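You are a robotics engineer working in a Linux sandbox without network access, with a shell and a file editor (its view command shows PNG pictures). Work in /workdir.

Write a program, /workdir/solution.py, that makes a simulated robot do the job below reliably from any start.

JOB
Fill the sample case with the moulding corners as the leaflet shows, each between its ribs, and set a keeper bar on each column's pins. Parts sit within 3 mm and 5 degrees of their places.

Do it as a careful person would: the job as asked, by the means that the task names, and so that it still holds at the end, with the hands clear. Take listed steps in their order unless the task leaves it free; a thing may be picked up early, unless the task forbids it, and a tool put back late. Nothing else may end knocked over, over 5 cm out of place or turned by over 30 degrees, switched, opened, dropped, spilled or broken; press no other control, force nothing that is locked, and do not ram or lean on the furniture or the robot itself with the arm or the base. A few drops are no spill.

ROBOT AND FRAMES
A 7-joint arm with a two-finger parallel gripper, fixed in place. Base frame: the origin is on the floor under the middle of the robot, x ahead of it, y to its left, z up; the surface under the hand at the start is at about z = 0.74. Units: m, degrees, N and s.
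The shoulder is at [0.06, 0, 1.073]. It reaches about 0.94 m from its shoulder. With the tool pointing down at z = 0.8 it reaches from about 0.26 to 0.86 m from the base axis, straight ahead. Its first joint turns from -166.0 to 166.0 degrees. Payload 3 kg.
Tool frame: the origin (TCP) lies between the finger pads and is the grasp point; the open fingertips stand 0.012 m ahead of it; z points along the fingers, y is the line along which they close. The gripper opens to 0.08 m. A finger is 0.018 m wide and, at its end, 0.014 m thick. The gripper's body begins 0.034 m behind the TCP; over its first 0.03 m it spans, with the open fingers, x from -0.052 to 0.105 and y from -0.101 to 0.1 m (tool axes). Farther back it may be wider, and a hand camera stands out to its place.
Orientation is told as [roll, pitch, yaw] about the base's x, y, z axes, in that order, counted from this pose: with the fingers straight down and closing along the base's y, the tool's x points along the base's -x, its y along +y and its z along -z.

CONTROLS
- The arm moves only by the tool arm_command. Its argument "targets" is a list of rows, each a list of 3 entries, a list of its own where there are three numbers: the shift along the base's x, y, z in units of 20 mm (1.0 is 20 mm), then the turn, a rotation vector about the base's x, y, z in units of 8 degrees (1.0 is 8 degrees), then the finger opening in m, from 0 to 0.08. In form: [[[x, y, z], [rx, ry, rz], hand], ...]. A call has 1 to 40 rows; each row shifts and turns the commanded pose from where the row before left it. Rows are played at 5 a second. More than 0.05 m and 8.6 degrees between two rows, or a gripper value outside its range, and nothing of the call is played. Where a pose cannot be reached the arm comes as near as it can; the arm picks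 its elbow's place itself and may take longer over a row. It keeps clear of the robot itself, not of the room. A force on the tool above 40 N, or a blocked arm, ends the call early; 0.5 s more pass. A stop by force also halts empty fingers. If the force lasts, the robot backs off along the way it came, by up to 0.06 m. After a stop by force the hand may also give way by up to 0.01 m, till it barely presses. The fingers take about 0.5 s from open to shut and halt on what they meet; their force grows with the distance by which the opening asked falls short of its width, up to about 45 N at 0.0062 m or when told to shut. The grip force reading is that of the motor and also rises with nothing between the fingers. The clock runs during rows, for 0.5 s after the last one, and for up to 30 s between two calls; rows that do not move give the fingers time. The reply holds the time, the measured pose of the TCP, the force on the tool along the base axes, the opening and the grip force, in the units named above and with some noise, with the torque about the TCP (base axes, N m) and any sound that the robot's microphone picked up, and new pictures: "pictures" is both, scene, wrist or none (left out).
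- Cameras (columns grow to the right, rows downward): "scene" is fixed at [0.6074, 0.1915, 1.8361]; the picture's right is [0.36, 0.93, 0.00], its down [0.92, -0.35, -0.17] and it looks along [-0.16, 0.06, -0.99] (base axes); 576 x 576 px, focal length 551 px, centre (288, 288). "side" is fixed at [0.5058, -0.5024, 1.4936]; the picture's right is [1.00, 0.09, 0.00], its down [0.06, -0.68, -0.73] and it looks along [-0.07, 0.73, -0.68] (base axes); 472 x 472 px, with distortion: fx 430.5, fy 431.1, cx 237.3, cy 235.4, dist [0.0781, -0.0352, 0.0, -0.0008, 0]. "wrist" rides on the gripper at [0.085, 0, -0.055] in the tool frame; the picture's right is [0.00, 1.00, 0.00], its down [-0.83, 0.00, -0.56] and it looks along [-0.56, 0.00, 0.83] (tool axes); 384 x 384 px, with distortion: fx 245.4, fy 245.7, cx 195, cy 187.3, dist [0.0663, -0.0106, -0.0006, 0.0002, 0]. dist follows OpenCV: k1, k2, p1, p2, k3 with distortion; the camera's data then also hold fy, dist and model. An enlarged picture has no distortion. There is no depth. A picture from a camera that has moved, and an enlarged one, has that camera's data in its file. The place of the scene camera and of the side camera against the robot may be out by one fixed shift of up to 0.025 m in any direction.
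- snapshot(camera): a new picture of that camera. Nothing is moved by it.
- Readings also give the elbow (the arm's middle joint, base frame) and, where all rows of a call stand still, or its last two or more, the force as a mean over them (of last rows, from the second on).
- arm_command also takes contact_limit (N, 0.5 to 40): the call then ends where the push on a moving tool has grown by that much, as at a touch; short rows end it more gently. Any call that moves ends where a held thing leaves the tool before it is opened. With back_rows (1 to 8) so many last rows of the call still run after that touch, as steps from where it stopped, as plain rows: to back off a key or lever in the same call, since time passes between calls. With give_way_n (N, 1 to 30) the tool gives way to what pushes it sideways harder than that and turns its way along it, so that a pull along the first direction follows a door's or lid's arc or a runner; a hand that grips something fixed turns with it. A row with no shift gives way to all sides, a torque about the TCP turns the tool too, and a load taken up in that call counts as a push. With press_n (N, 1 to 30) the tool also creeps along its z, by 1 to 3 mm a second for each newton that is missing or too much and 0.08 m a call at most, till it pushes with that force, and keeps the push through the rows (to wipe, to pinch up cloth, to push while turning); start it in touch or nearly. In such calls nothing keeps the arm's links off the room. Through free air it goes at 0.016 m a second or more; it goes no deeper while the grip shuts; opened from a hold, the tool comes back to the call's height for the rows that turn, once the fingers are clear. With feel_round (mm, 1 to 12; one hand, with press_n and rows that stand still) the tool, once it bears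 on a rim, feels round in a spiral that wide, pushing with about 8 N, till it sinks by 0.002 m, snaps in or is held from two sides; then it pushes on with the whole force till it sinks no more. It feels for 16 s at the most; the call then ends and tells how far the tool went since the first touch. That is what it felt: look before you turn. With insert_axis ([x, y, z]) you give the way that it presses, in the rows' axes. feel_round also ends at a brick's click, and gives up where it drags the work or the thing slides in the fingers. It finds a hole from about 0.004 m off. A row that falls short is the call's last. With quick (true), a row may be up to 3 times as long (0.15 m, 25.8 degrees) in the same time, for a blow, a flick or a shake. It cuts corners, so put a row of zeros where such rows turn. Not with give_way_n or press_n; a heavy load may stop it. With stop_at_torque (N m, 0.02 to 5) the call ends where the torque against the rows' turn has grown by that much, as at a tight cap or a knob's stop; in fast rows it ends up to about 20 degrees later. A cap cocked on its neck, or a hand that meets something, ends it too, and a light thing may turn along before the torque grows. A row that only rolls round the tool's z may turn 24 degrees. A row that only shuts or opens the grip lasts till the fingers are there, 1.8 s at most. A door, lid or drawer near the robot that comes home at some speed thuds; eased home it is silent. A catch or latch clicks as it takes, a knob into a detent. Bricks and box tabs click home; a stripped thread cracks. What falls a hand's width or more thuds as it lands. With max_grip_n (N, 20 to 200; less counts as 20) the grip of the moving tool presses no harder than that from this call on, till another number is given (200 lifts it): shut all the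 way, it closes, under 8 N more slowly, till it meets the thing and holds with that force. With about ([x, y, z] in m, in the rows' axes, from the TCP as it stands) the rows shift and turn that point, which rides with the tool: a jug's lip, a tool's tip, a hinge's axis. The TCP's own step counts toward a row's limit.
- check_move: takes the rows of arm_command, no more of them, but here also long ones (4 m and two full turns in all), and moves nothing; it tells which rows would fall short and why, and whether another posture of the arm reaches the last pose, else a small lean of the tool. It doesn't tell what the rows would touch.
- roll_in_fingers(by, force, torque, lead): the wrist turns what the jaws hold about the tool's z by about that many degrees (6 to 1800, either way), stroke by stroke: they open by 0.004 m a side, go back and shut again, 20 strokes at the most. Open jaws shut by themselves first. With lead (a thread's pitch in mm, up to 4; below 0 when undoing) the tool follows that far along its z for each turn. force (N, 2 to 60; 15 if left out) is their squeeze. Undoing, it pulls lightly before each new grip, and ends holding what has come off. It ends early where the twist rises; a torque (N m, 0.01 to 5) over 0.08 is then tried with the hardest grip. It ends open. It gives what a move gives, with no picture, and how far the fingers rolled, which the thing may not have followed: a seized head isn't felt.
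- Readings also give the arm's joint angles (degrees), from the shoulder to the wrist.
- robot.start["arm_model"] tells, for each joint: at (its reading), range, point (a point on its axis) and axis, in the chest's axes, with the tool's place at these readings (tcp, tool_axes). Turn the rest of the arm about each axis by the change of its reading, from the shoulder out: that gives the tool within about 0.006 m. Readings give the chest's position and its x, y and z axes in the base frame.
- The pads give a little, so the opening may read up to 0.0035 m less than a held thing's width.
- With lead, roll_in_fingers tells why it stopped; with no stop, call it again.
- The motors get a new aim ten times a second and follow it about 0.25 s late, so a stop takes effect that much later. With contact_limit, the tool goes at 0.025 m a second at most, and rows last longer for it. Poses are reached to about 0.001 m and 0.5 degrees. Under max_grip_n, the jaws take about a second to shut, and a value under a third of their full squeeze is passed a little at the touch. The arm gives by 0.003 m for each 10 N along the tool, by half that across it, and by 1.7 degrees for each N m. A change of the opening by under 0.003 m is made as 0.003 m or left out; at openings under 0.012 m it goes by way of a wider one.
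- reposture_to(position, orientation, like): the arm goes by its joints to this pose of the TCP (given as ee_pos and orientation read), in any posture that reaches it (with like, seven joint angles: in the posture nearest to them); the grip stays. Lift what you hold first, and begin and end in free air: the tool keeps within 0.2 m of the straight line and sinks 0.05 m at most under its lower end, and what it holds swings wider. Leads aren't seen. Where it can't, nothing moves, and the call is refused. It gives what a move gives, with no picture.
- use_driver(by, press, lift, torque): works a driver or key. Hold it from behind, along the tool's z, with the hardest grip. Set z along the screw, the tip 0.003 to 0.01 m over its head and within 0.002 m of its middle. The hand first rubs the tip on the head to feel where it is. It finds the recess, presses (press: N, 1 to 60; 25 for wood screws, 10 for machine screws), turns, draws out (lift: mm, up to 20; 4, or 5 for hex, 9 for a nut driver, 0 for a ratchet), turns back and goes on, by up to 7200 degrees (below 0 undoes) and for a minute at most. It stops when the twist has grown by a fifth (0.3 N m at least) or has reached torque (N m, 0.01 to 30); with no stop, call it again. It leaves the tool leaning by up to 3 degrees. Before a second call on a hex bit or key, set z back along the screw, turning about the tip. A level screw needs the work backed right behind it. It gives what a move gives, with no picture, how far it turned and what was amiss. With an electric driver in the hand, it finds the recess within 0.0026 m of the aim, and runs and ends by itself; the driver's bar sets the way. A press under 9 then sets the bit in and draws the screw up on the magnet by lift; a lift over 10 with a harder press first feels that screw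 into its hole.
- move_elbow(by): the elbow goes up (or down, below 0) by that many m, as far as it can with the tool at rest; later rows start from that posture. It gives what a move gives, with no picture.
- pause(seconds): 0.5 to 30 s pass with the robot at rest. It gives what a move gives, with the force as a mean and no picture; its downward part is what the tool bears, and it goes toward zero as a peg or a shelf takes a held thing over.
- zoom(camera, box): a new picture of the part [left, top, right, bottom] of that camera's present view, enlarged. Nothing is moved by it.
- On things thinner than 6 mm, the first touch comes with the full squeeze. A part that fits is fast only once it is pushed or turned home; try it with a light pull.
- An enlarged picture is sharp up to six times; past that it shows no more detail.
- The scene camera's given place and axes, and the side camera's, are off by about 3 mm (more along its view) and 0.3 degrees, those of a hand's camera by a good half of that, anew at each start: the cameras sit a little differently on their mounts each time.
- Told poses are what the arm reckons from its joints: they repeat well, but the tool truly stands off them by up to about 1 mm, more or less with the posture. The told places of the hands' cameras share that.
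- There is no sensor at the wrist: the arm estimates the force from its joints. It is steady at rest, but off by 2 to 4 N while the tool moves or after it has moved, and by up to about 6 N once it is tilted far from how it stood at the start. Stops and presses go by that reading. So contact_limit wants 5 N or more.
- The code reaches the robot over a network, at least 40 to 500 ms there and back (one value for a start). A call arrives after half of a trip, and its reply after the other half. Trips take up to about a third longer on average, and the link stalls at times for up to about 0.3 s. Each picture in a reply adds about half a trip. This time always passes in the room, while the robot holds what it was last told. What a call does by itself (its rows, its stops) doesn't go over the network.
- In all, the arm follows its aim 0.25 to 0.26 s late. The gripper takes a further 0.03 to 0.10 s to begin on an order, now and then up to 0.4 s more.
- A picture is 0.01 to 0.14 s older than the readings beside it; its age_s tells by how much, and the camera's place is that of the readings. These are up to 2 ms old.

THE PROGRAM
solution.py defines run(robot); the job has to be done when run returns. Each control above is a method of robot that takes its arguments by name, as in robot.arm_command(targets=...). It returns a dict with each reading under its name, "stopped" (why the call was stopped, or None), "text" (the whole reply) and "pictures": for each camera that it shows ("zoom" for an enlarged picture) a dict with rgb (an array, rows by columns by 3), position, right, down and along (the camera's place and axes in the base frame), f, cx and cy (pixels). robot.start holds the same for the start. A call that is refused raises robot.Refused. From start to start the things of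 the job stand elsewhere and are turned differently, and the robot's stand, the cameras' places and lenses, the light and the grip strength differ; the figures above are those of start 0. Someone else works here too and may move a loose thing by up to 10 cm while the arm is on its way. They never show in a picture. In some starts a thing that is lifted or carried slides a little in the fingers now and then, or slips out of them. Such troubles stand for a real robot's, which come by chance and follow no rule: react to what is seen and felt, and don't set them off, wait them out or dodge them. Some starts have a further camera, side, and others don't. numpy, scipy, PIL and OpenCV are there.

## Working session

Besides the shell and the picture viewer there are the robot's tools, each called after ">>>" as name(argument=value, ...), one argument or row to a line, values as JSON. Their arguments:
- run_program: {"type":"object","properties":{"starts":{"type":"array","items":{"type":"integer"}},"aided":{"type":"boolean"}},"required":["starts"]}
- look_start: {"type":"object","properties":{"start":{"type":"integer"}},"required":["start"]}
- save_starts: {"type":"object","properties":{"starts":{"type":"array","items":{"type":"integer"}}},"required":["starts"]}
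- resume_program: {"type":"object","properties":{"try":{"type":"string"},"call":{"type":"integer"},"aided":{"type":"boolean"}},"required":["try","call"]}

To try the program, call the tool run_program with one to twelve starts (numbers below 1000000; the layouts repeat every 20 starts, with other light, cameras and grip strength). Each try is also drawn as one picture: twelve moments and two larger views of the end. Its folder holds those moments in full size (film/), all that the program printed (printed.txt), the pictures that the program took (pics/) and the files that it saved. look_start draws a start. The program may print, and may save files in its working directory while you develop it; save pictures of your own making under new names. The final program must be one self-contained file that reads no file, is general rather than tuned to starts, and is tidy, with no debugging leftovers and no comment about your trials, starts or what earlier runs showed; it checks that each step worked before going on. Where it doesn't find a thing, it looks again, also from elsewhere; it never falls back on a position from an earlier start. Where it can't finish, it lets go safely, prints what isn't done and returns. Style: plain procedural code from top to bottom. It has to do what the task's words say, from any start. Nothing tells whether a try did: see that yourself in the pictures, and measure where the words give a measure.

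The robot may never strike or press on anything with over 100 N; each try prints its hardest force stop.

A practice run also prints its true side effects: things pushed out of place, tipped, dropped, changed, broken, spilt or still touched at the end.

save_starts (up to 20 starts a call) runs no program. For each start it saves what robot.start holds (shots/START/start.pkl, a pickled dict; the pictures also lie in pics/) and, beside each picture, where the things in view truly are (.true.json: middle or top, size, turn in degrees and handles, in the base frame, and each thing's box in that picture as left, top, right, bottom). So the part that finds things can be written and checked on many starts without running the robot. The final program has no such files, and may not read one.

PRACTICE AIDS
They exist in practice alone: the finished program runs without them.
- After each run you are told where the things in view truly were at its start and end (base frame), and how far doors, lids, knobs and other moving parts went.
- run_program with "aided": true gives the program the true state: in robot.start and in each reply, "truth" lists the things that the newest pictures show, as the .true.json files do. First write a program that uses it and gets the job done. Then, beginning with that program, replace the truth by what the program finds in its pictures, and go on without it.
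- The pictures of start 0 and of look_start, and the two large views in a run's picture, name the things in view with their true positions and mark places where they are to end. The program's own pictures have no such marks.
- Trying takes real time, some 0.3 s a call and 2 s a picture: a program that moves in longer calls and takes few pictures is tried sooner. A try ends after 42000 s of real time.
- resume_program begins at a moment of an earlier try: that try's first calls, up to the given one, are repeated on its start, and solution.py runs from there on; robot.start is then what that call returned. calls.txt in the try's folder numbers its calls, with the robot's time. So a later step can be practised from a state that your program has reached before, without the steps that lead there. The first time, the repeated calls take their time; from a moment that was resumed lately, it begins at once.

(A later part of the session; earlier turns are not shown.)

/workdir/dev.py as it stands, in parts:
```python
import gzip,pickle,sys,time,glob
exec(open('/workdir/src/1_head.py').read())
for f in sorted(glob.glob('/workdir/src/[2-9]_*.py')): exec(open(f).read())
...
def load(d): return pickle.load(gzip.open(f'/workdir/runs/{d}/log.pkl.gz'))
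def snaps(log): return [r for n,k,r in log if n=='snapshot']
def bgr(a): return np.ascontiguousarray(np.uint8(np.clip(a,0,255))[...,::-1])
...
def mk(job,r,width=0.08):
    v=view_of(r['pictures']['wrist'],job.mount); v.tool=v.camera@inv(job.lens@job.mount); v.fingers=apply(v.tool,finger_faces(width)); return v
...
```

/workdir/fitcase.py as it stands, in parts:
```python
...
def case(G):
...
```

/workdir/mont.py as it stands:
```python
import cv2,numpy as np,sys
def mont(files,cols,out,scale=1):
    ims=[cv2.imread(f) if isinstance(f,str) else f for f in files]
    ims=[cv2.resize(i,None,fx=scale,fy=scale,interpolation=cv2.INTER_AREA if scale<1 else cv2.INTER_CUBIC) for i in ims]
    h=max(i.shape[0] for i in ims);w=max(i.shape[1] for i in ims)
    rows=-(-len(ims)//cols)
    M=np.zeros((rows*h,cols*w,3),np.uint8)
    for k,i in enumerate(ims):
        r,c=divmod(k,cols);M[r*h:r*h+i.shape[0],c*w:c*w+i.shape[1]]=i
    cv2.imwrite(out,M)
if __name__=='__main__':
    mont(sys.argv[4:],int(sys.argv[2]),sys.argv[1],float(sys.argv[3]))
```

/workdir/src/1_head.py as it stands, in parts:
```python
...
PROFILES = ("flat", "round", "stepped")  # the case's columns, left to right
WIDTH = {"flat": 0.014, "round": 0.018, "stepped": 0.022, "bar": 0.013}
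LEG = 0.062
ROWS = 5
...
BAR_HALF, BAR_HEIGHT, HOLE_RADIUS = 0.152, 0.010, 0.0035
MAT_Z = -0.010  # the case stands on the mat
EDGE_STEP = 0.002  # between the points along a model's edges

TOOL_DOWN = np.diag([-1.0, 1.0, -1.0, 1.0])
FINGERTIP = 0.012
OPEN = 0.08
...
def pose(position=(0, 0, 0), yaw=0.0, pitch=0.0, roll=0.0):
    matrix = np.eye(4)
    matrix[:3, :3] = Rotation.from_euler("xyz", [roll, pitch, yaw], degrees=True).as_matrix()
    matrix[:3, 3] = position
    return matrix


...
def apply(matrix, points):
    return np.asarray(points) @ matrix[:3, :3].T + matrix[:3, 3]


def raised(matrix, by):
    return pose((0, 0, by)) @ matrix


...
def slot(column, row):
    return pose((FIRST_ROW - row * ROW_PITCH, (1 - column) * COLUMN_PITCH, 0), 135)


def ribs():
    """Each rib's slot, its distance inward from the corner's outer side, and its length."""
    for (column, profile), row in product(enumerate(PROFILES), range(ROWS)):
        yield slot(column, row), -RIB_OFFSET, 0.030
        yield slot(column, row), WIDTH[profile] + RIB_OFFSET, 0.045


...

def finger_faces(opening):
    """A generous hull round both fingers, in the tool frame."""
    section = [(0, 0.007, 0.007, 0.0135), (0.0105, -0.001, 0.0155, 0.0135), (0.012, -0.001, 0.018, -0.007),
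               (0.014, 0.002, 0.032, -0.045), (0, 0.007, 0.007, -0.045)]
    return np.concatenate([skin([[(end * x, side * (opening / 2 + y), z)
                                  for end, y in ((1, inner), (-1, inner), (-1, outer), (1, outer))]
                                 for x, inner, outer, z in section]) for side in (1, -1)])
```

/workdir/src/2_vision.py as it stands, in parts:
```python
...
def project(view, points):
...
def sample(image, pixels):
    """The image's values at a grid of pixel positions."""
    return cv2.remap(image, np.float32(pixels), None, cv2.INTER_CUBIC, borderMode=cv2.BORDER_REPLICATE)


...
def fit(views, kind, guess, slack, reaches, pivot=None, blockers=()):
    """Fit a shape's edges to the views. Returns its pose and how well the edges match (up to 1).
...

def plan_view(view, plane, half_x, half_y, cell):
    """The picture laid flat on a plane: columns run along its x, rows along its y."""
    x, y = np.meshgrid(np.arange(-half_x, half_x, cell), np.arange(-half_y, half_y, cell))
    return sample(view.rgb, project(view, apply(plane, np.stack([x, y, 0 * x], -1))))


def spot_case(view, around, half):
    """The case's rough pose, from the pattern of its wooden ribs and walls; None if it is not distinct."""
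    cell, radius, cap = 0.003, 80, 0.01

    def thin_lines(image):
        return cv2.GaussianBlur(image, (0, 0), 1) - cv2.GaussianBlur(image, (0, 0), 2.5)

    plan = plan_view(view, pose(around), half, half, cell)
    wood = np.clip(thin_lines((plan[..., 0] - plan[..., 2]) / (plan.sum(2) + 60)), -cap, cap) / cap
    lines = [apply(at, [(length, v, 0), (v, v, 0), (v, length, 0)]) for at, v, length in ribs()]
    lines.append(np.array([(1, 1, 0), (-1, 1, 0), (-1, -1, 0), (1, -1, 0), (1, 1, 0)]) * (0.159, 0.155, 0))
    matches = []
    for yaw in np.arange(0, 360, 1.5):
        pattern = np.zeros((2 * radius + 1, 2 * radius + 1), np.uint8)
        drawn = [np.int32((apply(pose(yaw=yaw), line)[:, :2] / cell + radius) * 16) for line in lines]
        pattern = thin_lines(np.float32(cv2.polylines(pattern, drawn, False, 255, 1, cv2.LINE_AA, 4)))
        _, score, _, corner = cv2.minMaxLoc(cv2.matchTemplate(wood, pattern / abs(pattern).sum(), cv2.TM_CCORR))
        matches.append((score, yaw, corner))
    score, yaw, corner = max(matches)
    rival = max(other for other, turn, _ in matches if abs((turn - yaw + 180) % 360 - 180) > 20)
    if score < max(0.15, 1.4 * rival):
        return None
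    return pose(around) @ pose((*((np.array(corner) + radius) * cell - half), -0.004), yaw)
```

View /workdir/v/c.png

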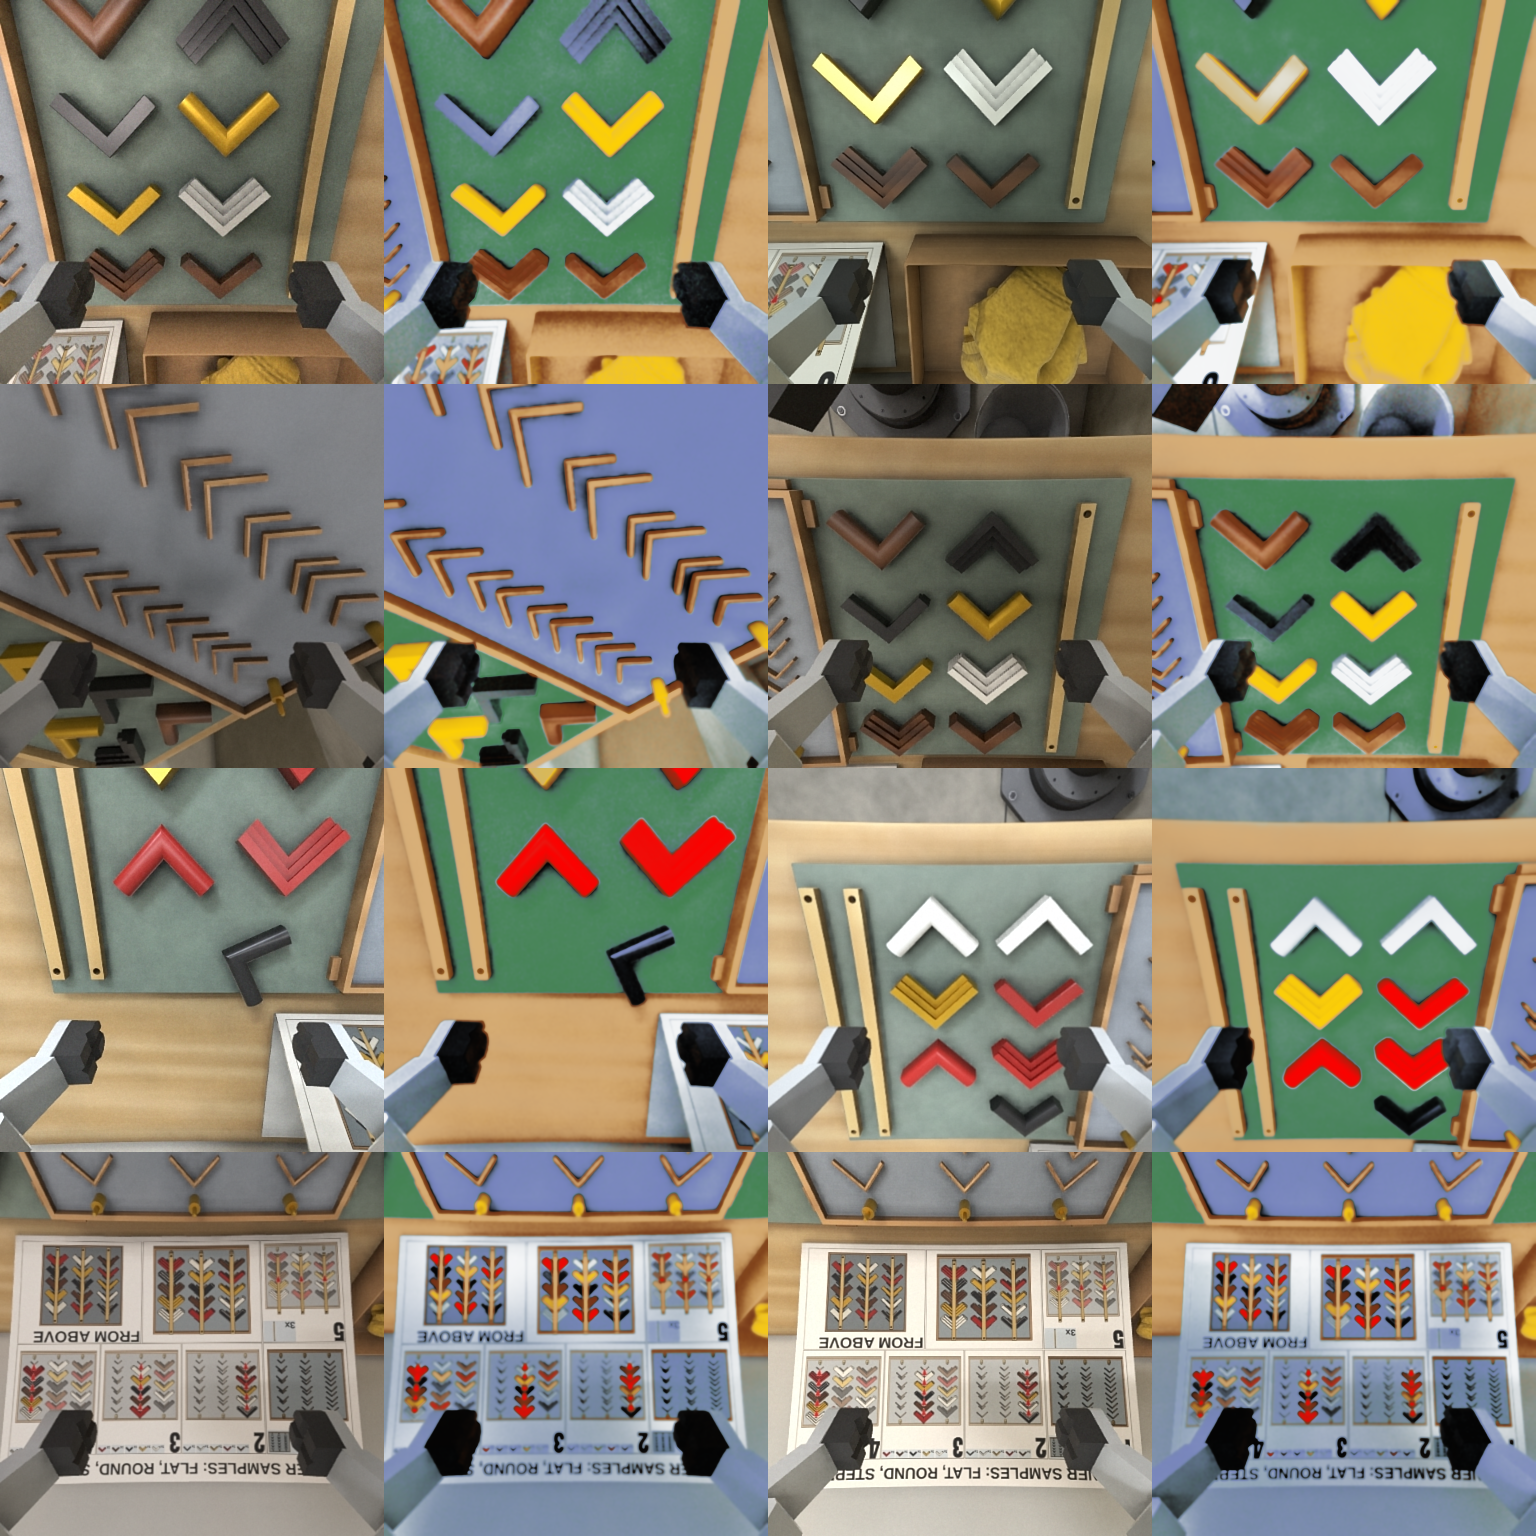

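```bash
cd /workdir && python - <<'EOF'
s=open('src/1_head.py').read()
s=s.replace('''TOOL_DOWN = ''','''# Colours as multiples of the brightness round about, white-balanced on the felt.
PALETTE = {"black": (0.42, 0.40, 0.385), "white": (1.9, 1.82, 1.71), "gold": (1.75, 1.33, 0.39),
           "red": (1.6, 0.54, 0.5), "brown": (0.82, 0.57, 0.44),
           "wood": (1.5, 1.2, 0.78), "mat": (1, 1.05, 0.9), "felt": (1, 1, 1)}
COLOURS = list(PALETTE)

TOOL_DOWN = ''',1)
open('src/1_head.py','w').write(s)
s=open('src/2_vision.py').read()
a=s.index('def plan_view'); b=s.index('def spot_case')
s=s[:a]+'''def grid(plane, half_x, half_y):
    """Points on a plane, a CELL apart: columns run along its x, rows along its y."""
    x, y = np.meshgrid(np.arange(-half_x, half_x, CELL), np.arange(-half_y, half_y, CELL))
    return apply(plane, np.stack([x, y, 0 * x], -1))


def drawing(outlines, yaw, radius):
    """Turned outlines in the sixteenths of a cell that OpenCV draws with, for a pattern of this radius."""
    return [np.int32((apply(pose(yaw=yaw), outline)[:, :2] / CELL + radius) * 16) for outline in outlines]


def spot_case(view, around, half):
    """The case's rough pose, from the pattern of its wooden ribs and walls; None if it is not distinct."""
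    def thin_lines(image):
        return cv2.GaussianBlur(image, (0, 0), 1) - cv2.GaussianBlur(image, (0, 0), 2.5)

    radius = 80
    points = grid(pose(around), half, half)
    plan = sample(view.rgb, project(view, points))
    wood = np.clip(100 * thin_lines((plan[..., 0] - plan[..., 2]) / (plan.sum(2) + 60)), -1, 1)
    lines = [apply(at, [(length, v, 0), (v, v, 0), (v, length, 0)]) for at, v, length in ribs()]
    lines.append(SQUARE * (0.159, 0.155, 0))
    matches = []
    for yaw in np.arange(0, 360, 1.5):
        pattern = np.zeros((2 * radius + 1, 2 * radius + 1), np.uint8)
        cv2.polylines(pattern, drawing(lines, yaw, radius), False, 255, 1, cv2.LINE_AA, 4)
        pattern = thin_lines(np.float32(pattern))
        _, score, _, (x, y) = cv2.minMaxLoc(cv2.matchTemplate(wood, pattern / abs(pattern).sum(), cv2.TM_CCORR))
        matches.append((score, yaw, points[y + radius, x + radius]))
    score, yaw, middle = max(matches)
    rival = max(other for other, turn, _ in matches if abs((turn - yaw + 180) % 360 - 180) > 20)
    return raised(pose(middle, yaw), -0.004) if score > max(0.15, 1.4 * rival) else None


def colour_shares(rgb, balance):
    """For each pixel, how far it belongs to each colour of the palette."""
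    def tint(colours):
        r, g, b = np.moveaxis(np.log(np.maximum(np.float32(colours), 0) + 0.1), -1, 0)
        return np.stack([(r + g + b) / 1.2, 1.3 * np.arcsinh((r - g) / 0.1), 1.5 * np.arcsinh((b - g) / 0.15)], -1)

    level = cv2.GaussianBlur(np.float32(cv2.medianBlur(np.uint8(rgb.mean(2)), 101)), (0, 0), 15) + 1
    relative = cv2.GaussianBlur(rgb, (0, 0), 1) / balance / level[..., None]
    likeness = np.exp(-2 * norm(tint(relative)[:, :, None] - tint(list(PALETTE.values())), axis=3))
    return likeness / likeness.sum(2, keepdims=True)


def colour_plan(views, points, balance):
    """The colour shares at a grid of points. Views from straight above count less, as they glare."""
    plan = 0
    for view in views:
        uncovered = np.ones(view.edges.shape, np.uint8)
        for triangle in np.int32(project(view, view.fingers)):
            cv2.fillConvexPoly(uncovered, triangle, 0)
        shares = colour_shares(view.rgb, balance) * uncovered[..., None]
        rays = points - view.camera[:3, 3]
        slant = np.degrees(np.arctan2(norm(rays[..., :2], axis=2), -rays[..., 2]))
        weights = np.exp(-((slant - 30) / 18) ** 2)
        plan += cv2.remap(shares, np.float32(project(view, points)), None, cv2.INTER_LINEAR) * weights[..., None]
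    return np.float32(plan / (plan.sum(2, keepdims=True) + 0.01))


def spot_outline(image, outline, yaws):
    """Where this outline best fills a patch of the image, best first: row, column and yaw."""
    radius = int(norm(outline, axis=1).max() / CELL) + 5
    patterns, scores = [], []
    for yaw in yaws:
        inside = np.zeros((2 * radius + 1, 2 * radius + 1), np.uint8)
        cv2.fillPoly(inside, drawing([outline], yaw, radius), 1, shift=4)
        around = cv2.dilate(inside, np.ones((7, 7), np.uint8)) - inside
        patterns.append(inside)
        scores.append(cv2.filter2D(image, -1, inside / inside.sum() - around / around.sum(),
                                   borderType=cv2.BORDER_CONSTANT))
    turns, scores = np.argmax(scores, 0), np.max(scores, 0)
    peaks = np.argwhere((scores == cv2.dilate(scores, np.ones((3, 3), np.uint8))) & (scores > 0.1))
    taken = np.pad(np.zeros(image.shape, np.uint8), radius)
    spots = []
    for row, column in sorted(peaks, key=lambda peak: -scores[tuple(peak)]):
        inside = patterns[turns[row, column]]
        patch = taken[row:row + len(inside), column:column + len(inside)]
        if (patch & inside).sum() < 0.35 * inside.sum():
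            patch |= inside
            spots.append((row, column, yaws[turns[row, column]], scores[row, column]))
    return spots


def read_panels(rgb, balance):
    """The clearest picture of the filled case on the leaflet: its certainty, colours by column, and outline."""
    rgb = np.asarray(rgb, np.float32)
    grey = cv2.GaussianBlur(rgb[..., 2], (0, 0), 1)
    paper = cv2.morphologyEx(grey, cv2.MORPH_CLOSE, np.ones((len(grey) * 3 // 4,) * 2, np.uint8))
    wall = np.float32(SQUARE[:, :2] * (-162, 158) + (162, 158)) / 2
    best = 0, None, None
    for darkness in (0.5, 0.6, 0.7, 0.8):
        ink = cv2.morphologyEx(np.uint8(grey < darkness * paper), cv2.MORPH_OPEN, np.ones((3, 3), np.uint8))
        for contour in cv2.findContours(ink, cv2.RETR_LIST, cv2.CHAIN_APPROX_SIMPLE)[0]:
            hull = cv2.convexHull(contour)
            corners = np.float32(cv2.approxPolyDP(hull, 0.03 * cv2.arcLength(hull, True), True))[:, 0]
            if len(corners) != 4 or cv2.contourArea(corners) < 2500:
                continue
            for turn in range(4):
                warp = cv2.getPerspectiveTransform(np.roll(corners, turn, 0), wall)
                shares = colour_shares(cv2.warpPerspective(rgb, warp, (162, 158)), balance)
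                certainty, colours = [], []
                for column, profile in enumerate(PROFILES):
                    v = WIDTH[profile] / 2
                    legs = [point for u in (0.035, 0.042, 0.049) for point in ((u, v, 0), (v, u, 0))]
                    x, y, _ = np.int32([apply(slot(column, row), legs) * 500 + (81.5, 79.5, 0) for row in range(ROWS)]).T
                    votes = shares[y, x, :ROWS].mean(0)
                    rows, chosen = linear_sum_assignment(votes, maximize=True)
                    certainty += list(votes[rows, chosen])
                    colours.append([COLOURS[k] for k in chosen])
                if min(certainty) > best[0]:
                    best = min(certainty), colours, corners
    return best


'''
open('src/2_vision.py','w').write(s)
s=open('src/1_head.py').read()
s=s.replace("EDGE_STEP = 0.002  # between the points along a model's edges\n","EDGE_STEP = 0.002  # between the points along a model's edges\nCELL = 0.003  # of the plans in which things are looked for\nSQUARE = np.array([(1, 1, 0), (-1, 1, 0), (-1, -1, 0), (1, -1, 0)])\n")
open('src/1_head.py','w').write(s)
EOF
cat > t3.py <<'EOF'
from dev import *
cal=pickle.load(open('cal.pkl','rb')); rec=pickle.load(open('rec.pkl','rb'))
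show=np.array([(0,0,0),(255,255,255),(255,210,0),(255,0,0),(110,50,20),(220,180,130),(60,130,70),(120,130,200)])
ims=[]
for s in cal:
    S=snaps(load(f'007_start{s}')); felt=[r[6] for r in rec if r[0]==s][0]; bal=felt/felt.mean()
    job=SimpleNamespace(); job.mount,job.case,job.lens=cal[s]
    t=time.time(); r=read_panels(S[1]['pictures']['wrist']['rgb'],bal); print(s,r[:2],r[2].mean(0),time.time()-t)
    V=[mk(job,r) for r in S[6:]]
    pts=grid(job.case@pose((0,0,MAT_Z+.011)),.3,.57); t=time.time(); plan=colour_plan(V,pts,bal); ims.append(bgr(plan@show))
    w=.018;out=np.array([(0,0,0),(LEG,0,0),(LEG,w,0),(w,w,0),(w,LEG,0),(0,LEG,0)])-(.022,.022,0)
    for k in range(5): print('  ',COLOURS[k],[round(float(x[3]),2) for x in spot_outline(plan[...,k],out,np.arange(0,360,6))])
    print('   bar',[round(float(x[3]),2) for x in spot_outline(plan[...,5],SQUARE*(BAR_HALF,.0065,0),np.arange(0,180,1.5))],time.time()-t)
mont(ims,6,'v/c.png',1.5)
EOF
python t3.py
```

```text
4 (np.float32(0.3731084), [['black', 'white', 'gold', 'red', 'brown'], ['red', 'brown', 'black', 'gold', 'white'], ['white', 'gold', 'brown', 'black', 'red']]) [201.25 136.75] 0.4607970714569092
   black [0.61, 0.55, 0.36, 0.26, 0.17, 0.14, 0.13, 0.13, 0.12, 0.12, 0.11]
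   white [0.68, 0.63, 0.62, 0.42, 0.38, 0.36, 0.31, 0.26, 0.17, 0.15, 0.14, 0.14, 0.13, 0.11, 0.1]
   gold [0.76, 0.71, 0.66, 0.37, 0.33, 0.13]
   red [0.75, 0.73, 0.69, 0.16, 0.15]
   brown [0.6, 0.59, 0.49, 0.35, 0.29, 0.29, 0.25, 0.24, 0.24, 0.23, 0.22, 0.21, 0.2, 0.2, 0.2, 0.2, 0.2, 0.19, 0.19, 0.19, 0.19, 0.18, 0.18, 0.18, 0.17, 0.16, 0.15, 0.15, 0.14, 0.13, 0.13, 0.13, 0.13, 0.12, 0.12, 0.11, 0.11, 0.11, 0.1, 0.1]
   bar [0.73, 0.68, 0.43, 0.4, 0.39, 0.39, 0.37, 0.36, 0.35, 0.35, 0.35, 0.33, 0.29, 0.28, 0.25, 0.25, 0.24, 0.22, 0.17, 0.17, 0.17, 0.16, 0.16, 0.16, 0.15, 0.14, 0.14, 0.13, 0.13, 0.12, 0.11, 0.11, 0.11, 0.11, 0.1] 1.6840391159057617
8 (np.float32(0.3637685), [['black', 'white', 'gold', 'red', 'brown'], ['red', 'brown', 'black', 'gold', 'white'], ['white', 'gold', 'brown', 'black', 'red']]) [215.75 142.25] 0.38596510887145996
   black [0.56, 0.55, 0.32, 0.3, 0.15, 0.15, 0.14, 0.14, 0.12, 0.12, 0.12, 0.1]
   white [0.7, 0.64, 0.63, 0.49, 0.36, 0.34, 0.33, 0.27, 0.25, 0.2, 0.18, 0.15, 0.12, 0.11, 0.1]
   gold [0.75, 0.7, 0.64, 0.34, 0.33, 0.13, 0.12]
   red [0.75, 0.74, 0.69, 0.15]
   brown [0.59, 0.55, 0.48, 0.32, 0.31, 0.29, 0.25, 0.24, 0.24, 0.23, 0.21, 0.21, 0.21, 0.21, 0.21, 0.2, 0.19, 0.19, 0.19, 0.19, 0.19, 0.19, 0.19, 0.18, 0.17, 0.17, 0.16, 0.15, 0.14, 0.13, 0.13, 0.13, 0.12, 0.12, 0.12, 0.11, 0.11, 0.1, 0.1, 0.1, 0.1]
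   bar [0.73, 0.69, 0.45, 0.4, 0.39, 0.38, 0.37, 0.36, 0.35, 0.35, 0.33, 0.32, 0.26, 0.26, 0.24, 0.24, 0.24, 0.23, 0.2, 0.18, 0.17, 0.16, 0.16, 0.14, 0.14, 0.13, 0.13, 0.13, 0.12, 0.12, 0.12, 0.11, 0.1, 0.1] 1.6390769481658936
1 (np.float32(0.25932822), [['black', 'white', 'gold', 'red', 'brown'], ['red', 'brown', 'black', 'gold', 'white'], ['white', 'gold', 'brown', 'black', 'red']]) [215.75 140.25] 0.47577643394470215
   black [0.58, 0.49, 0.37, 0.33, 0.29, 0.18, 0.18, 0.18, 0.16, 0.13, 0.12, 0.11, 0.11, 0.11, 0.11, 0.11, 0.11]
   white [0.63, 0.57, 0.57, 0.43, 0.34, 0.3, 0.23, 0.21, 0.21, 0.19, 0.13, 0.13, 0.12, 0.12, 0.12]
   gold [0.76, 0.63, 0.46, 0.32, 0.32, 0.16]
   red [0.75, 0.72, 0.69, 0.16, 0.15]
   brown [0.56, 0.53, 0.47, 0.3, 0.3, 0.29, 0.26, 0.26, 0.25, 0.24, 0.22, 0.21, 0.19, 0.19, 0.19, 0.19, 0.19, 0.19, 0.19, 0.18, 0.18, 0.18, 0.18, 0.17, 0.17, 0.17, 0.16, 0.14, 0.13, 0.13, 0.13, 0.12, 0.12, 0.12, 0.12, 0.11, 0.1, 0.1, 0.1]
   bar [0.74, 0.64, 0.4, 0.4, 0.38, 0.38, 0.37, 0.35, 0.35, 0.34, 0.33, 0.26, 0.25, 0.24, 0.23, 0.22, 0.22, 0.22, 0.22, 0.18, 0.17, 0.17, 0.16, 0.14, 0.14, 0.13, 0.12, 0.12, 0.12, 0.11, 0.11, 0.11, 0.11, 0.11] 1.5942833423614502
12 (np.float32(0.4080331), [['black', 'white', 'gold', 'red', 'brown'], ['red', 'brown', 'black', 'gold', 'white'], ['white', 'gold', 'brown', 'black', 'red']]) [215.25 144.75] 0.4591960906982422
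   black [0.6, 0.54, 0.36, 0.35, 0.29, 0.29, 0.22, 0.16, 0.14, 0.11, 0.11, 0.11, 0.1]
   white [0.66, 0.64, 0.62, 0.38, 0.35, 0.31, 0.29, 0.29, 0.24, 0.18, 0.16, 0.14, 0.14, 0.13, 0.12, 0.12]
   gold [0.77, 0.69, 0.56, 0.33, 0.32, 0.17, 0.16, 0.13, 0.11]
   red [0.76, 0.73, 0.69, 0.16, 0.15]
   brown [0.56, 0.55, 0.49, 0.3, 0.3, 0.29, 0.26, 0.25, 0.24, 0.24, 0.23, 0.22, 0.2, 0.2, 0.2, 0.2, 0.2, 0.19, 0.19, 0.19, 0.19, 0.19, 0.18, 0.18, 0.18, 0.18, 0.16, 0.15, 0.15, 0.14, 0.14, 0.13, 0.12, 0.11, 0.11, 0.11, 0.11, 0.1, 0.1]
   bar [0.73, 0.68, 0.44, 0.39, 0.39, 0.38, 0.37, 0.36, 0.35, 0.34, 0.34, 0.32, 0.26, 0.26, 0.25, 0.25, 0.24, 0.24, 0.22, 0.21, 0.18, 0.17, 0.16, 0.14, 0.14, 0.13, 0.13, 0.12, 0.11, 0.11, 0.11, 0.1] 1.6370601654052734
13 (np.float32(0.42261088), [['black', 'white', 'gold', 'red', 'brown'], ['red', 'brown', 'black', 'gold', 'white'], ['white', 'gold', 'brown', 'black', 'red']]) [214.75 141.5 ] 0.4193904399871826
   black [0.59, 0.54, 0.37, 0.33, 0.31, 0.26, 0.2, 0.16, 0.14, 0.13, 0.13, 0.13, 0.13, 0.12, 0.12, 0.1, 0.1]
   white [0.68, 0.62, 0.61, 0.39, 0.33, 0.31, 0.29, 0.26, 0.24, 0.14, 0.12, 0.12]
   gold [0.76, 0.68, 0.48, 0.35, 0.34, 0.2, 0.15]
   red [0.74, 0.7, 0.68, 0.15]
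   brown [0.54, 0.53, 0.49, 0.28, 0.27, 0.25, 0.24, 0.24, 0.22, 0.22, 0.21, 0.21, 0.2, 0.2, 0.19, 0.19, 0.19, 0.19, 0.19, 0.19, 0.18, 0.18, 0.17, 0.17, 0.17, 0.17, 0.13, 0.13, 0.13, 0.12, 0.12, 0.11, 0.11, 0.11, 0.1]
   bar [0.74, 0.7, 0.44, 0.42, 0.39, 0.38, 0.36, 0.36, 0.35, 0.33, 0.32, 0.31, 0.27, 0.26, 0.24, 0.24, 0.24, 0.23, 0.19, 0.18, 0.18, 0.18, 0.16, 0.15, 0.14, 0.14, 0.13, 0.13, 0.13, 0.12, 0.11, 0.1] 1.742417335510254
14 (np.float32(0.31892908), [['black', 'white', 'gold', 'red', 'brown'], ['red', 'brown', 'black', 'gold', 'white'], ['white', 'gold', 'brown', 'black', 'red']]) [214.75 142.5 ] 0.5266735553741455
   black [0.61, 0.53, 0.35, 0.17, 0.13, 0.12, 0.12, 0.12, 0.11, 0.1]
   white [0.62, 0.61, 0.58, 0.48, 0.39, 0.31, 0.3, 0.28, 0.26, 0.16, 0.15, 0.12]
   gold [0.74, 0.7, 0.51, 0.32, 0.32, 0.14, 0.1]
   red [0.77, 0.71, 0.71, 0.12]
   brown [0.58, 0.56, 0.49, 0.29, 0.28, 0.26, 0.25, 0.24, 0.23, 0.21, 0.21, 0.21, 0.2, 0.2, 0.2, 0.2, 0.19, 0.19, 0.19, 0.19, 0.19, 0.18, 0.17, 0.17, 0.17, 0.16, 0.13, 0.13, 0.13, 0.12, 0.12, 0.12, 0.11, 0.11, 0.1, 0.1, 0.1, 0.1, 0.1]
   bar [0.74, 0.69, 0.43, 0.4, 0.39, 0.39, 0.35, 0.35, 0.34, 0.34, 0.33, 0.32, 0.31, 0.3, 0.27, 0.26, 0.24, 0.24, 0.23, 0.21, 0.18, 0.17, 0.16, 0.16, 0.16, 0.15, 0.14, 0.14, 0.13, 0.13, 0.12, 0.11, 0.11, 0.1, 0.1, 0.1, 0.1, 0.1, 0.1, 0.1] 1.7374744415283203
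```

View /workdir/v/c.png

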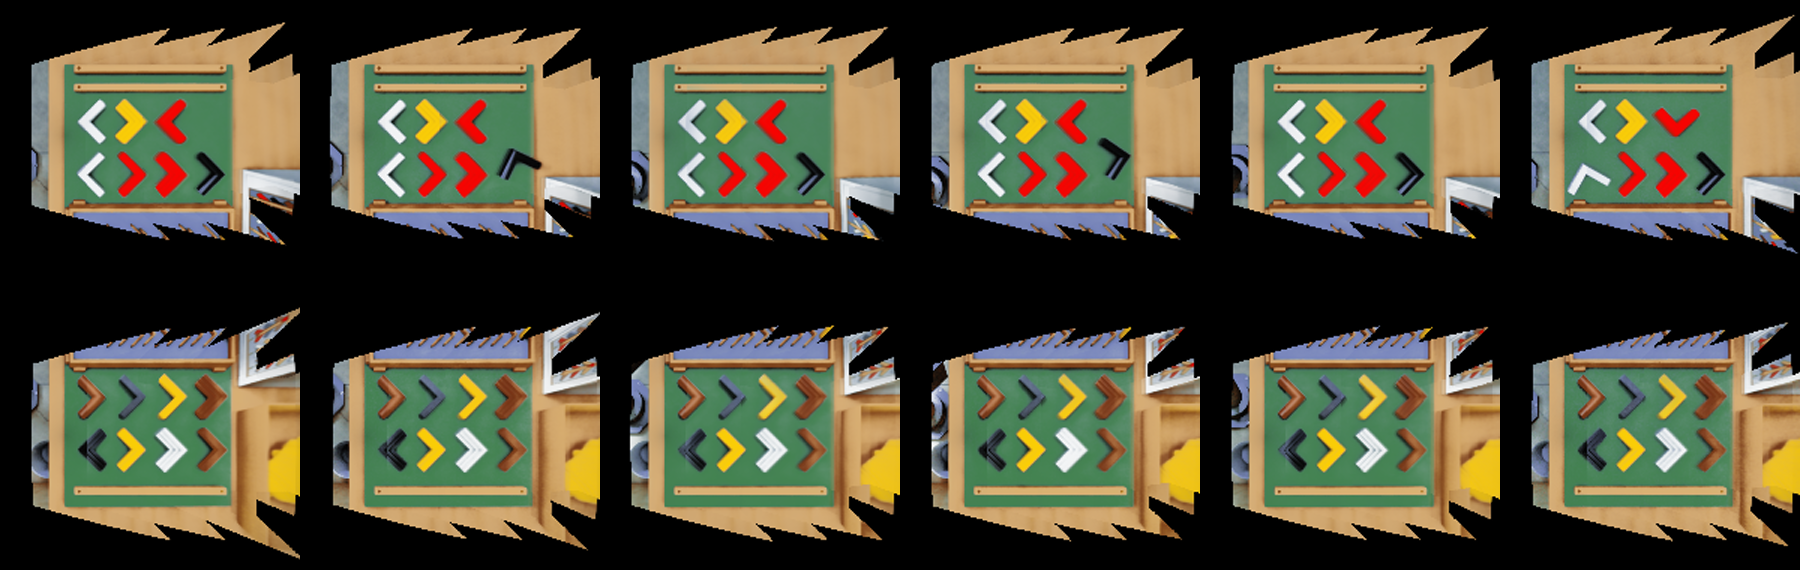

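```bash
cd /workdir && python - <<'EOF'
s=open('src/1_head.py').read()
s=s.replace('"black": (0.42, 0.40, 0.385)','"black": (0.5, 0.48, 0.46)')
s=s.replace('''def finger_faces''','''def footprint(kind):
    w = WIDTH[kind]
    if kind == "bar":
        return SQUARE * (BAR_HALF, w / 2, 0)
    return np.array([(0, 0, 0), (LEG, 0, 0), (LEG, w, 0), (w, w, 0), (w, LEG, 0), (0, LEG, 0)])


def middle_of(kind, at):
    return apply(at, footprint(kind).mean(0))


def finger_faces''')
open('src/1_head.py','w').write(s)
s=open('src/2_vision.py').read()
a=s.index('def spot_outline'); b=s.index('def read_panels')
s=s[:a]+'''def spot_things(share, points, kind):
    """The poses of the middles of patches in a plan that have this kind's outline, the clearest first."""
    outline = footprint(kind) - footprint(kind).mean(0)
    yaws = np.arange(0, 180, 1.0) if kind == "bar" else np.arange(0, 360, 5)
    radius = int(norm(outline, axis=1).max() / CELL) + 5
    share = cv2.morphologyEx(share, cv2.MORPH_TOPHAT, np.ones((13, 13), np.uint8))
    patterns, scores = [], []
    for yaw in yaws:
        inside = np.zeros((2 * radius + 1, 2 * radius + 1), np.uint8)
        cv2.fillPoly(inside, drawing([outline], yaw, radius), 1, shift=4)
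        around = cv2.dilate(inside, np.ones((5, 5), np.uint8)) - inside
        patterns.append(inside)
        scores.append(cv2.filter2D(share, -1, inside / inside.sum() - around / around.sum(),
                                   borderType=cv2.BORDER_CONSTANT))
    turns, scores = np.argmax(scores, 0), np.max(scores, 0)
    peaks = np.argwhere((scores == cv2.dilate(scores, np.ones((3, 3), np.uint8))) & (scores > 0.03))
    taken = np.pad(np.zeros(share.shape, np.uint8), radius)
    spots = []
    for row, column in sorted(peaks, key=lambda peak: -scores[tuple(peak)]):
        inside = patterns[turns[row, column]]
        patch = taken[row:row + len(inside), column:column + len(inside)]
        if (patch & inside).sum() < 0.35 * inside.sum():
            patch |= inside
            spots.append((pose(points[row, column], yaws[turns[row, column]]), scores[row, column]))
    return spots


'''+s[b:]
s=s.replace('''def grid(plane, half_x, half_y):
    """Points on a plane, a CELL apart: columns run along its x, rows along its y."""
    x, y = np.meshgrid(np.arange(-half_x, half_x, CELL), np.arange(-half_y, half_y, CELL))
    return apply(plane, np.stack([x, y, 0 * x], -1))
''','''def grid(middle, half_x, half_y):
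    """Level points a CELL apart: columns run along x, rows along y."""
    x, y = np.meshgrid(np.arange(-half_x, half_x, CELL), np.arange(-half_y, half_y, CELL))
    return np.stack([x, y, 0 * x], -1) + middle
''').replace("grid(pose(around), half, half)","grid(around, half, half)")
open('src/2_vision.py','w').write(s)
EOF
cat > t3.py <<'EOF'
from dev import *
cal=pickle.load(open('cal.pkl','rb')); rec=pickle.load(open('rec.pkl','rb'))
for s in cal:
    S=snaps(load(f'007_start{s}')); felt=[r[6] for r in rec if r[0]==s][0]; bal=felt/felt.mean()
    job=SimpleNamespace(); job.mount,job.case,job.lens=cal[s]
    V=[mk(job,r) for r in S[6:]]
    pts=grid((0,0,MAT_Z),.3,.57); t=time.time(); plan=colour_plan(V,apply(job.case,pts+(0,0,.01)),bal)
    print(s)
    for k in range(6):
        kinds=['bar'] if k==5 else PROFILES; line=''
        for spot,sc in spot_things(plan[...,k],pts,kinds[len(kinds)//2])[:6]:
            F=[fit(V,p,job.case@spot@pose(-footprint(p).mean(0)),(4,4,1,1,1,4),(5,4,3,2,1.5,1.5)) for p in kinds]
            line+=f' | {sc:.2f}: '+' '.join(f'{f[1]:.2f}' for f in F)
            if k==5 and F[0][1]>.4: line+=str((inv(job.case)@F[0][0])[:3,3])
        print(f'  {COLOURS[k]:6}',line)
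    print(time.time()-t)
EOF
python t3.py
```

```text
4
  black   | 0.60: 0.55 0.72 0.10 | 0.57: 0.24 0.04 0.59 | 0.40: 0.63 0.32 0.16 | 0.30: 0.03 0.05 0.05 | 0.15: 0.03 0.10 0.04 | 0.15: 0.06 0.02 -0.03
  white   | 0.68: 0.50 0.83 0.17 | 0.60: 0.47 0.41 0.75 | 0.60: 0.86 0.37 0.35 | 0.35: 0.08 0.19 0.13 | 0.34: 0.21 0.28 0.11 | 0.33: 0.47 0.38 0.34
  gold    | 0.75: 0.62 0.70 0.38 | 0.67: 0.44 0.39 0.65 | 0.64: 0.81 0.49 0.22 | 0.17: 0.02 0.08 0.08 | 0.15: 0.09 0.06 0.06 | 0.11: 0.04 0.14 0.11
  red     | 0.73: 0.66 0.84 0.49 | 0.69: 0.88 0.49 0.21 | 0.66: 0.43 0.25 0.64 | 0.18: -0.00 0.04 0.05 | 0.16: 0.00 0.04 0.06 | 0.06: 0.10 0.11 0.16
  brown   | 0.57: 0.79 0.66 0.22 | 0.53: 0.16 0.22 0.63 | 0.52: 0.47 0.67 0.32 | 0.34: 0.27 0.29 0.18 | 0.29: 0.14 0.19 0.17 | 0.28: 0.14 0.02 0.17
  wood    | 0.69: 0.82[ 0.0001  0.4128 -0.0111] | 0.66: 0.78[-0.0002 -0.3983 -0.0106] | 0.38: 0.29 | 0.36: 0.32 | 0.35: 0.08 | 0.32: 0.13
4.50122857093811
8
  black   | 0.58: 0.25 -0.01 0.57 | 0.51: 0.54 0.75 0.24 | 0.37: 0.66 0.33 0.17 | 0.32: -0.03 -0.05 -0.01 | 0.18: 0.00 0.08 -0.04 | 0.16: 0.02 0.04 0.04
  white   | 0.69: 0.49 0.83 0.12 | 0.62: 0.86 0.37 0.35 | 0.59: 0.44 0.41 0.76 | 0.43: 0.29 0.25 0.30 | 0.31: 0.03 0.08 0.06 | 0.30: 0.35 0.23 0.31
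  gold    | 0.74: 0.60 0.70 0.36 | 0.66: 0.43 0.41 0.67 | 0.62: 0.81 0.46 0.16 | 0.17: 0.01 0.05 0.07 | 0.15: 0.10 0.08 0.06 | 0.10: 0.03 0.15 0.04
  red     | 0.74: 0.67 0.85 0.46 | 0.70: 0.87 0.47 0.18 | 0.65: 0.42 0.19 0.64 | 0.18: -0.04 0.02 0.03 | 0.16: 0.03 0.02 -0.01 | 0.14: 0.04 0.04 -0.03
  brown   | 0.53: 0.80 0.64 0.17 | 0.53: 0.18 0.24 0.64 | 0.52: 0.38 0.68 0.30 | 0.30: 0.10 0.17 0.13 | 0.29: 0.11 0.27 0.02 | 0.27: 0.15 0.04 0.16
  wood    | 0.69: 0.82[ 0.0004  0.4129 -0.0114] | 0.64: 0.74[ 0.0001 -0.3982 -0.0109] | 0.40: 0.27 | 0.37: 0.30 | 0.36: 0.16 | 0.31: 0.01
4.3895509243011475
1
  black   | 0.59: 0.53 0.71 0.16 | 0.55: 0.20 -0.05 0.53 | 0.39: 0.06 -0.04 0.02 | 0.36: 0.56 0.49 0.13 | 0.30: 0.06 0.39 0.42 | 0.22: 0.34 0.42 0.27
  white   | 0.60: 0.49 0.20 0.74 | 0.55: 0.40 0.81 0.27 | 0.55: 0.85 0.38 0.37 | 0.40: 0.35 0.28 0.22 | 0.29: 0.19 0.17 0.13 | 0.26: 0.18 0.17 0.19
  gold    | 0.73: 0.59 0.74 0.23 | 0.61: 0.41 0.40 0.60 | 0.45: 0.82 0.42 0.17 | 0.14: 0.08 0.06 0.07 | 0.13: 0.02 0.05 0.06 | 0.10: 0.03 0.05 0.07
  red     | 0.73: 0.66 0.83 0.32 | 0.69: 0.86 0.48 0.20 | 0.65: 0.42 0.17 0.59 | 0.18: -0.05 -0.01 0.02 | 0.16: 0.03 0.02 -0.02 | 0.14: 0.02 0.07 -0.01
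  brown   | 0.52: 0.81 0.63 0.18 | 0.51: 0.11 0.19 0.59 | 0.50: 0.21 0.64 0.31 | 0.32: 0.26 0.26 0.02 | 0.29: 0.39 0.36 0.06 | 0.27: 0.00 0.22 0.02
  wood    | 0.69: 0.83[-0.0001  0.4128 -0.0108] | 0.60: 0.76[ 0.0003 -0.3982 -0.0105] | 0.39: 0.30 | 0.34: 0.19 | 0.33: 0.30 | 0.32: 0.35
4.352115869522095
12
  black   | 0.59: 0.57 0.69 0.14 | 0.55: 0.21 0.00 0.54 | 0.38: 0.03 -0.05 0.02 | 0.38: 0.62 0.34 0.16 | 0.30: 0.31 0.40 0.32 | 0.26: 0.26 0.31 0.22
  white   | 0.62: 0.51 0.82 0.18 | 0.61: 0.51 0.22 0.77 | 0.59: 0.86 0.36 0.33 | 0.36: 0.19 0.12 0.20 | 0.29: 0.39 0.47 0.09 | 0.26: 0.00 -0.08 -0.02
  gold    | 0.74: 0.60 0.73 0.29 | 0.66: 0.42 0.41 0.64 | 0.54: 0.80 0.42 0.14 | 0.18: 0.01 0.04 0.02 | 0.15: 0.00 0.02 0.04 | 0.12: -0.01 0.05 0.04
  red     | 0.72: 0.66 0.83 0.32 | 0.70: 0.87 0.47 0.20 | 0.65: 0.43 0.32 0.63 | 0.19: -0.01 0.02 0.02 | 0.15: 0.04 0.05 -0.02 | 0.05: 0.42 0.65 0.12
  brown   | 0.53: 0.82 0.62 0.16 | 0.52: 0.41 0.65 0.23 | 0.52: 0.13 0.20 0.63 | 0.30: 0.16 0.29 -0.02 | 0.28: 0.11 0.17 0.15 | 0.28: 0.22 0.32 0.00
  wood    | 0.67: 0.83[-0.0003  0.4129 -0.0111] | 0.65: 0.75[ 0.0004 -0.3981 -0.0105] | 0.41: 0.28 | 0.36: 0.30 | 0.36: 0.30 | 0.35: 0.30
4.388742685317993
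13
  black   | 0.58: 0.51 0.75 0.20 | 0.57: 0.24 -0.02 0.61 | 0.38: 0.57 0.39 0.24 | 0.31: 0.14 0.13 0.01 | 0.31: 0.18 0.19 0.06 | 0.26: 0.03 0.03 0.01
  white   | 0.67: 0.46 0.79 0.29 | 0.59: 0.84 0.37 0.32 | 0.58: 0.47 0.21 0.76 | 0.36: 0.32 0.15 0.22 | 0.30: 0.20 0.16 0.13 | 0.29: 0.06 0.06 -0.06
  gold    | 0.74: 0.58 0.71 0.27 | 0.64: 0.47 0.40 0.69 | 0.47: 0.78 0.44 0.16 | 0.15: 0.09 0.03 0.06 | 0.15: 0.03 0.07 0.08 | 0.10: -0.02 0.04 0.03
  red     | 0.73: 0.64 0.84 0.42 | 0.67: 0.88 0.46 0.21 | 0.66: 0.44 0.25 0.69 | 0.18: 0.01 0.03 -0.03 | 0.16: 0.04 0.01 0.05 | 0.14: 0.03 0.05 -0.01
  brown   | 0.52: 0.77 0.63 0.20 | 0.51: 0.34 0.65 0.32 | 0.48: 0.11 0.16 0.63 | 0.26: -0.01 0.13 0.17 | 0.26: -0.00 0.21 0.01 | 0.24: -0.02 -0.01 0.06
  wood    | 0.69: 0.82[ 0.0003  0.413  -0.011 ] | 0.65: 0.80[-0.0004 -0.3983 -0.0108] | 0.39: 0.31 | 0.36: 0.18 | 0.33: 0.21 | 0.32: 0.33
4.35260272026062
14
  black   | 0.60: 0.57 0.74 0.17 | 0.52: 0.25 0.03 0.59 | 0.38: 0.66 0.32 0.22 | 0.23: 0.05 0.04 0.01 | 0.14: 0.02 0.05 0.09 | 0.13: 0.01 0.07 0.02
  white   | 0.59: 0.51 0.82 0.17 | 0.59: 0.80 0.18 0.53 | 0.58: 0.46 0.47 0.75 | 0.42: 0.25 0.21 0.24 | 0.35: 0.22 0.22 0.14 | 0.29: 0.27 0.21 0.11
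  gold    | 0.72: 0.63 0.67 0.30 | 0.67: 0.43 0.40 0.67 | 0.49: 0.80 0.44 0.15 | 0.17: 0.02 0.08 0.08 | 0.09: -0.06 -0.04 0.02 | 0.08: 0.02 0.10 0.07
  red     | 0.74: 0.57 0.84 0.34 | 0.69: 0.88 0.48 0.21 | 0.67: 0.43 0.36 0.69 | 0.19: 0.00 0.01 0.04 | 0.16: 0.04 0.03 -0.00 | 0.13: 0.05 0.08 0.03
  brown   | 0.55: 0.80 0.62 0.19 | 0.52: 0.14 0.17 0.65 | 0.52: 0.41 0.67 0.33 | 0.28: 0.14 0.16 0.17 | 0.28: -0.02 0.12 -0.03 | 0.25: -0.01 0.05 0.14
  wood    | 0.70: 0.82[ 0.0001  0.4127 -0.0111] | 0.64: 0.82[ 0.0008 -0.3984 -0.0109] | 0.37: 0.35 | 0.36: 0.35 | 0.35: 0.14 | 0.32: 0.23
4.412898063659668
```

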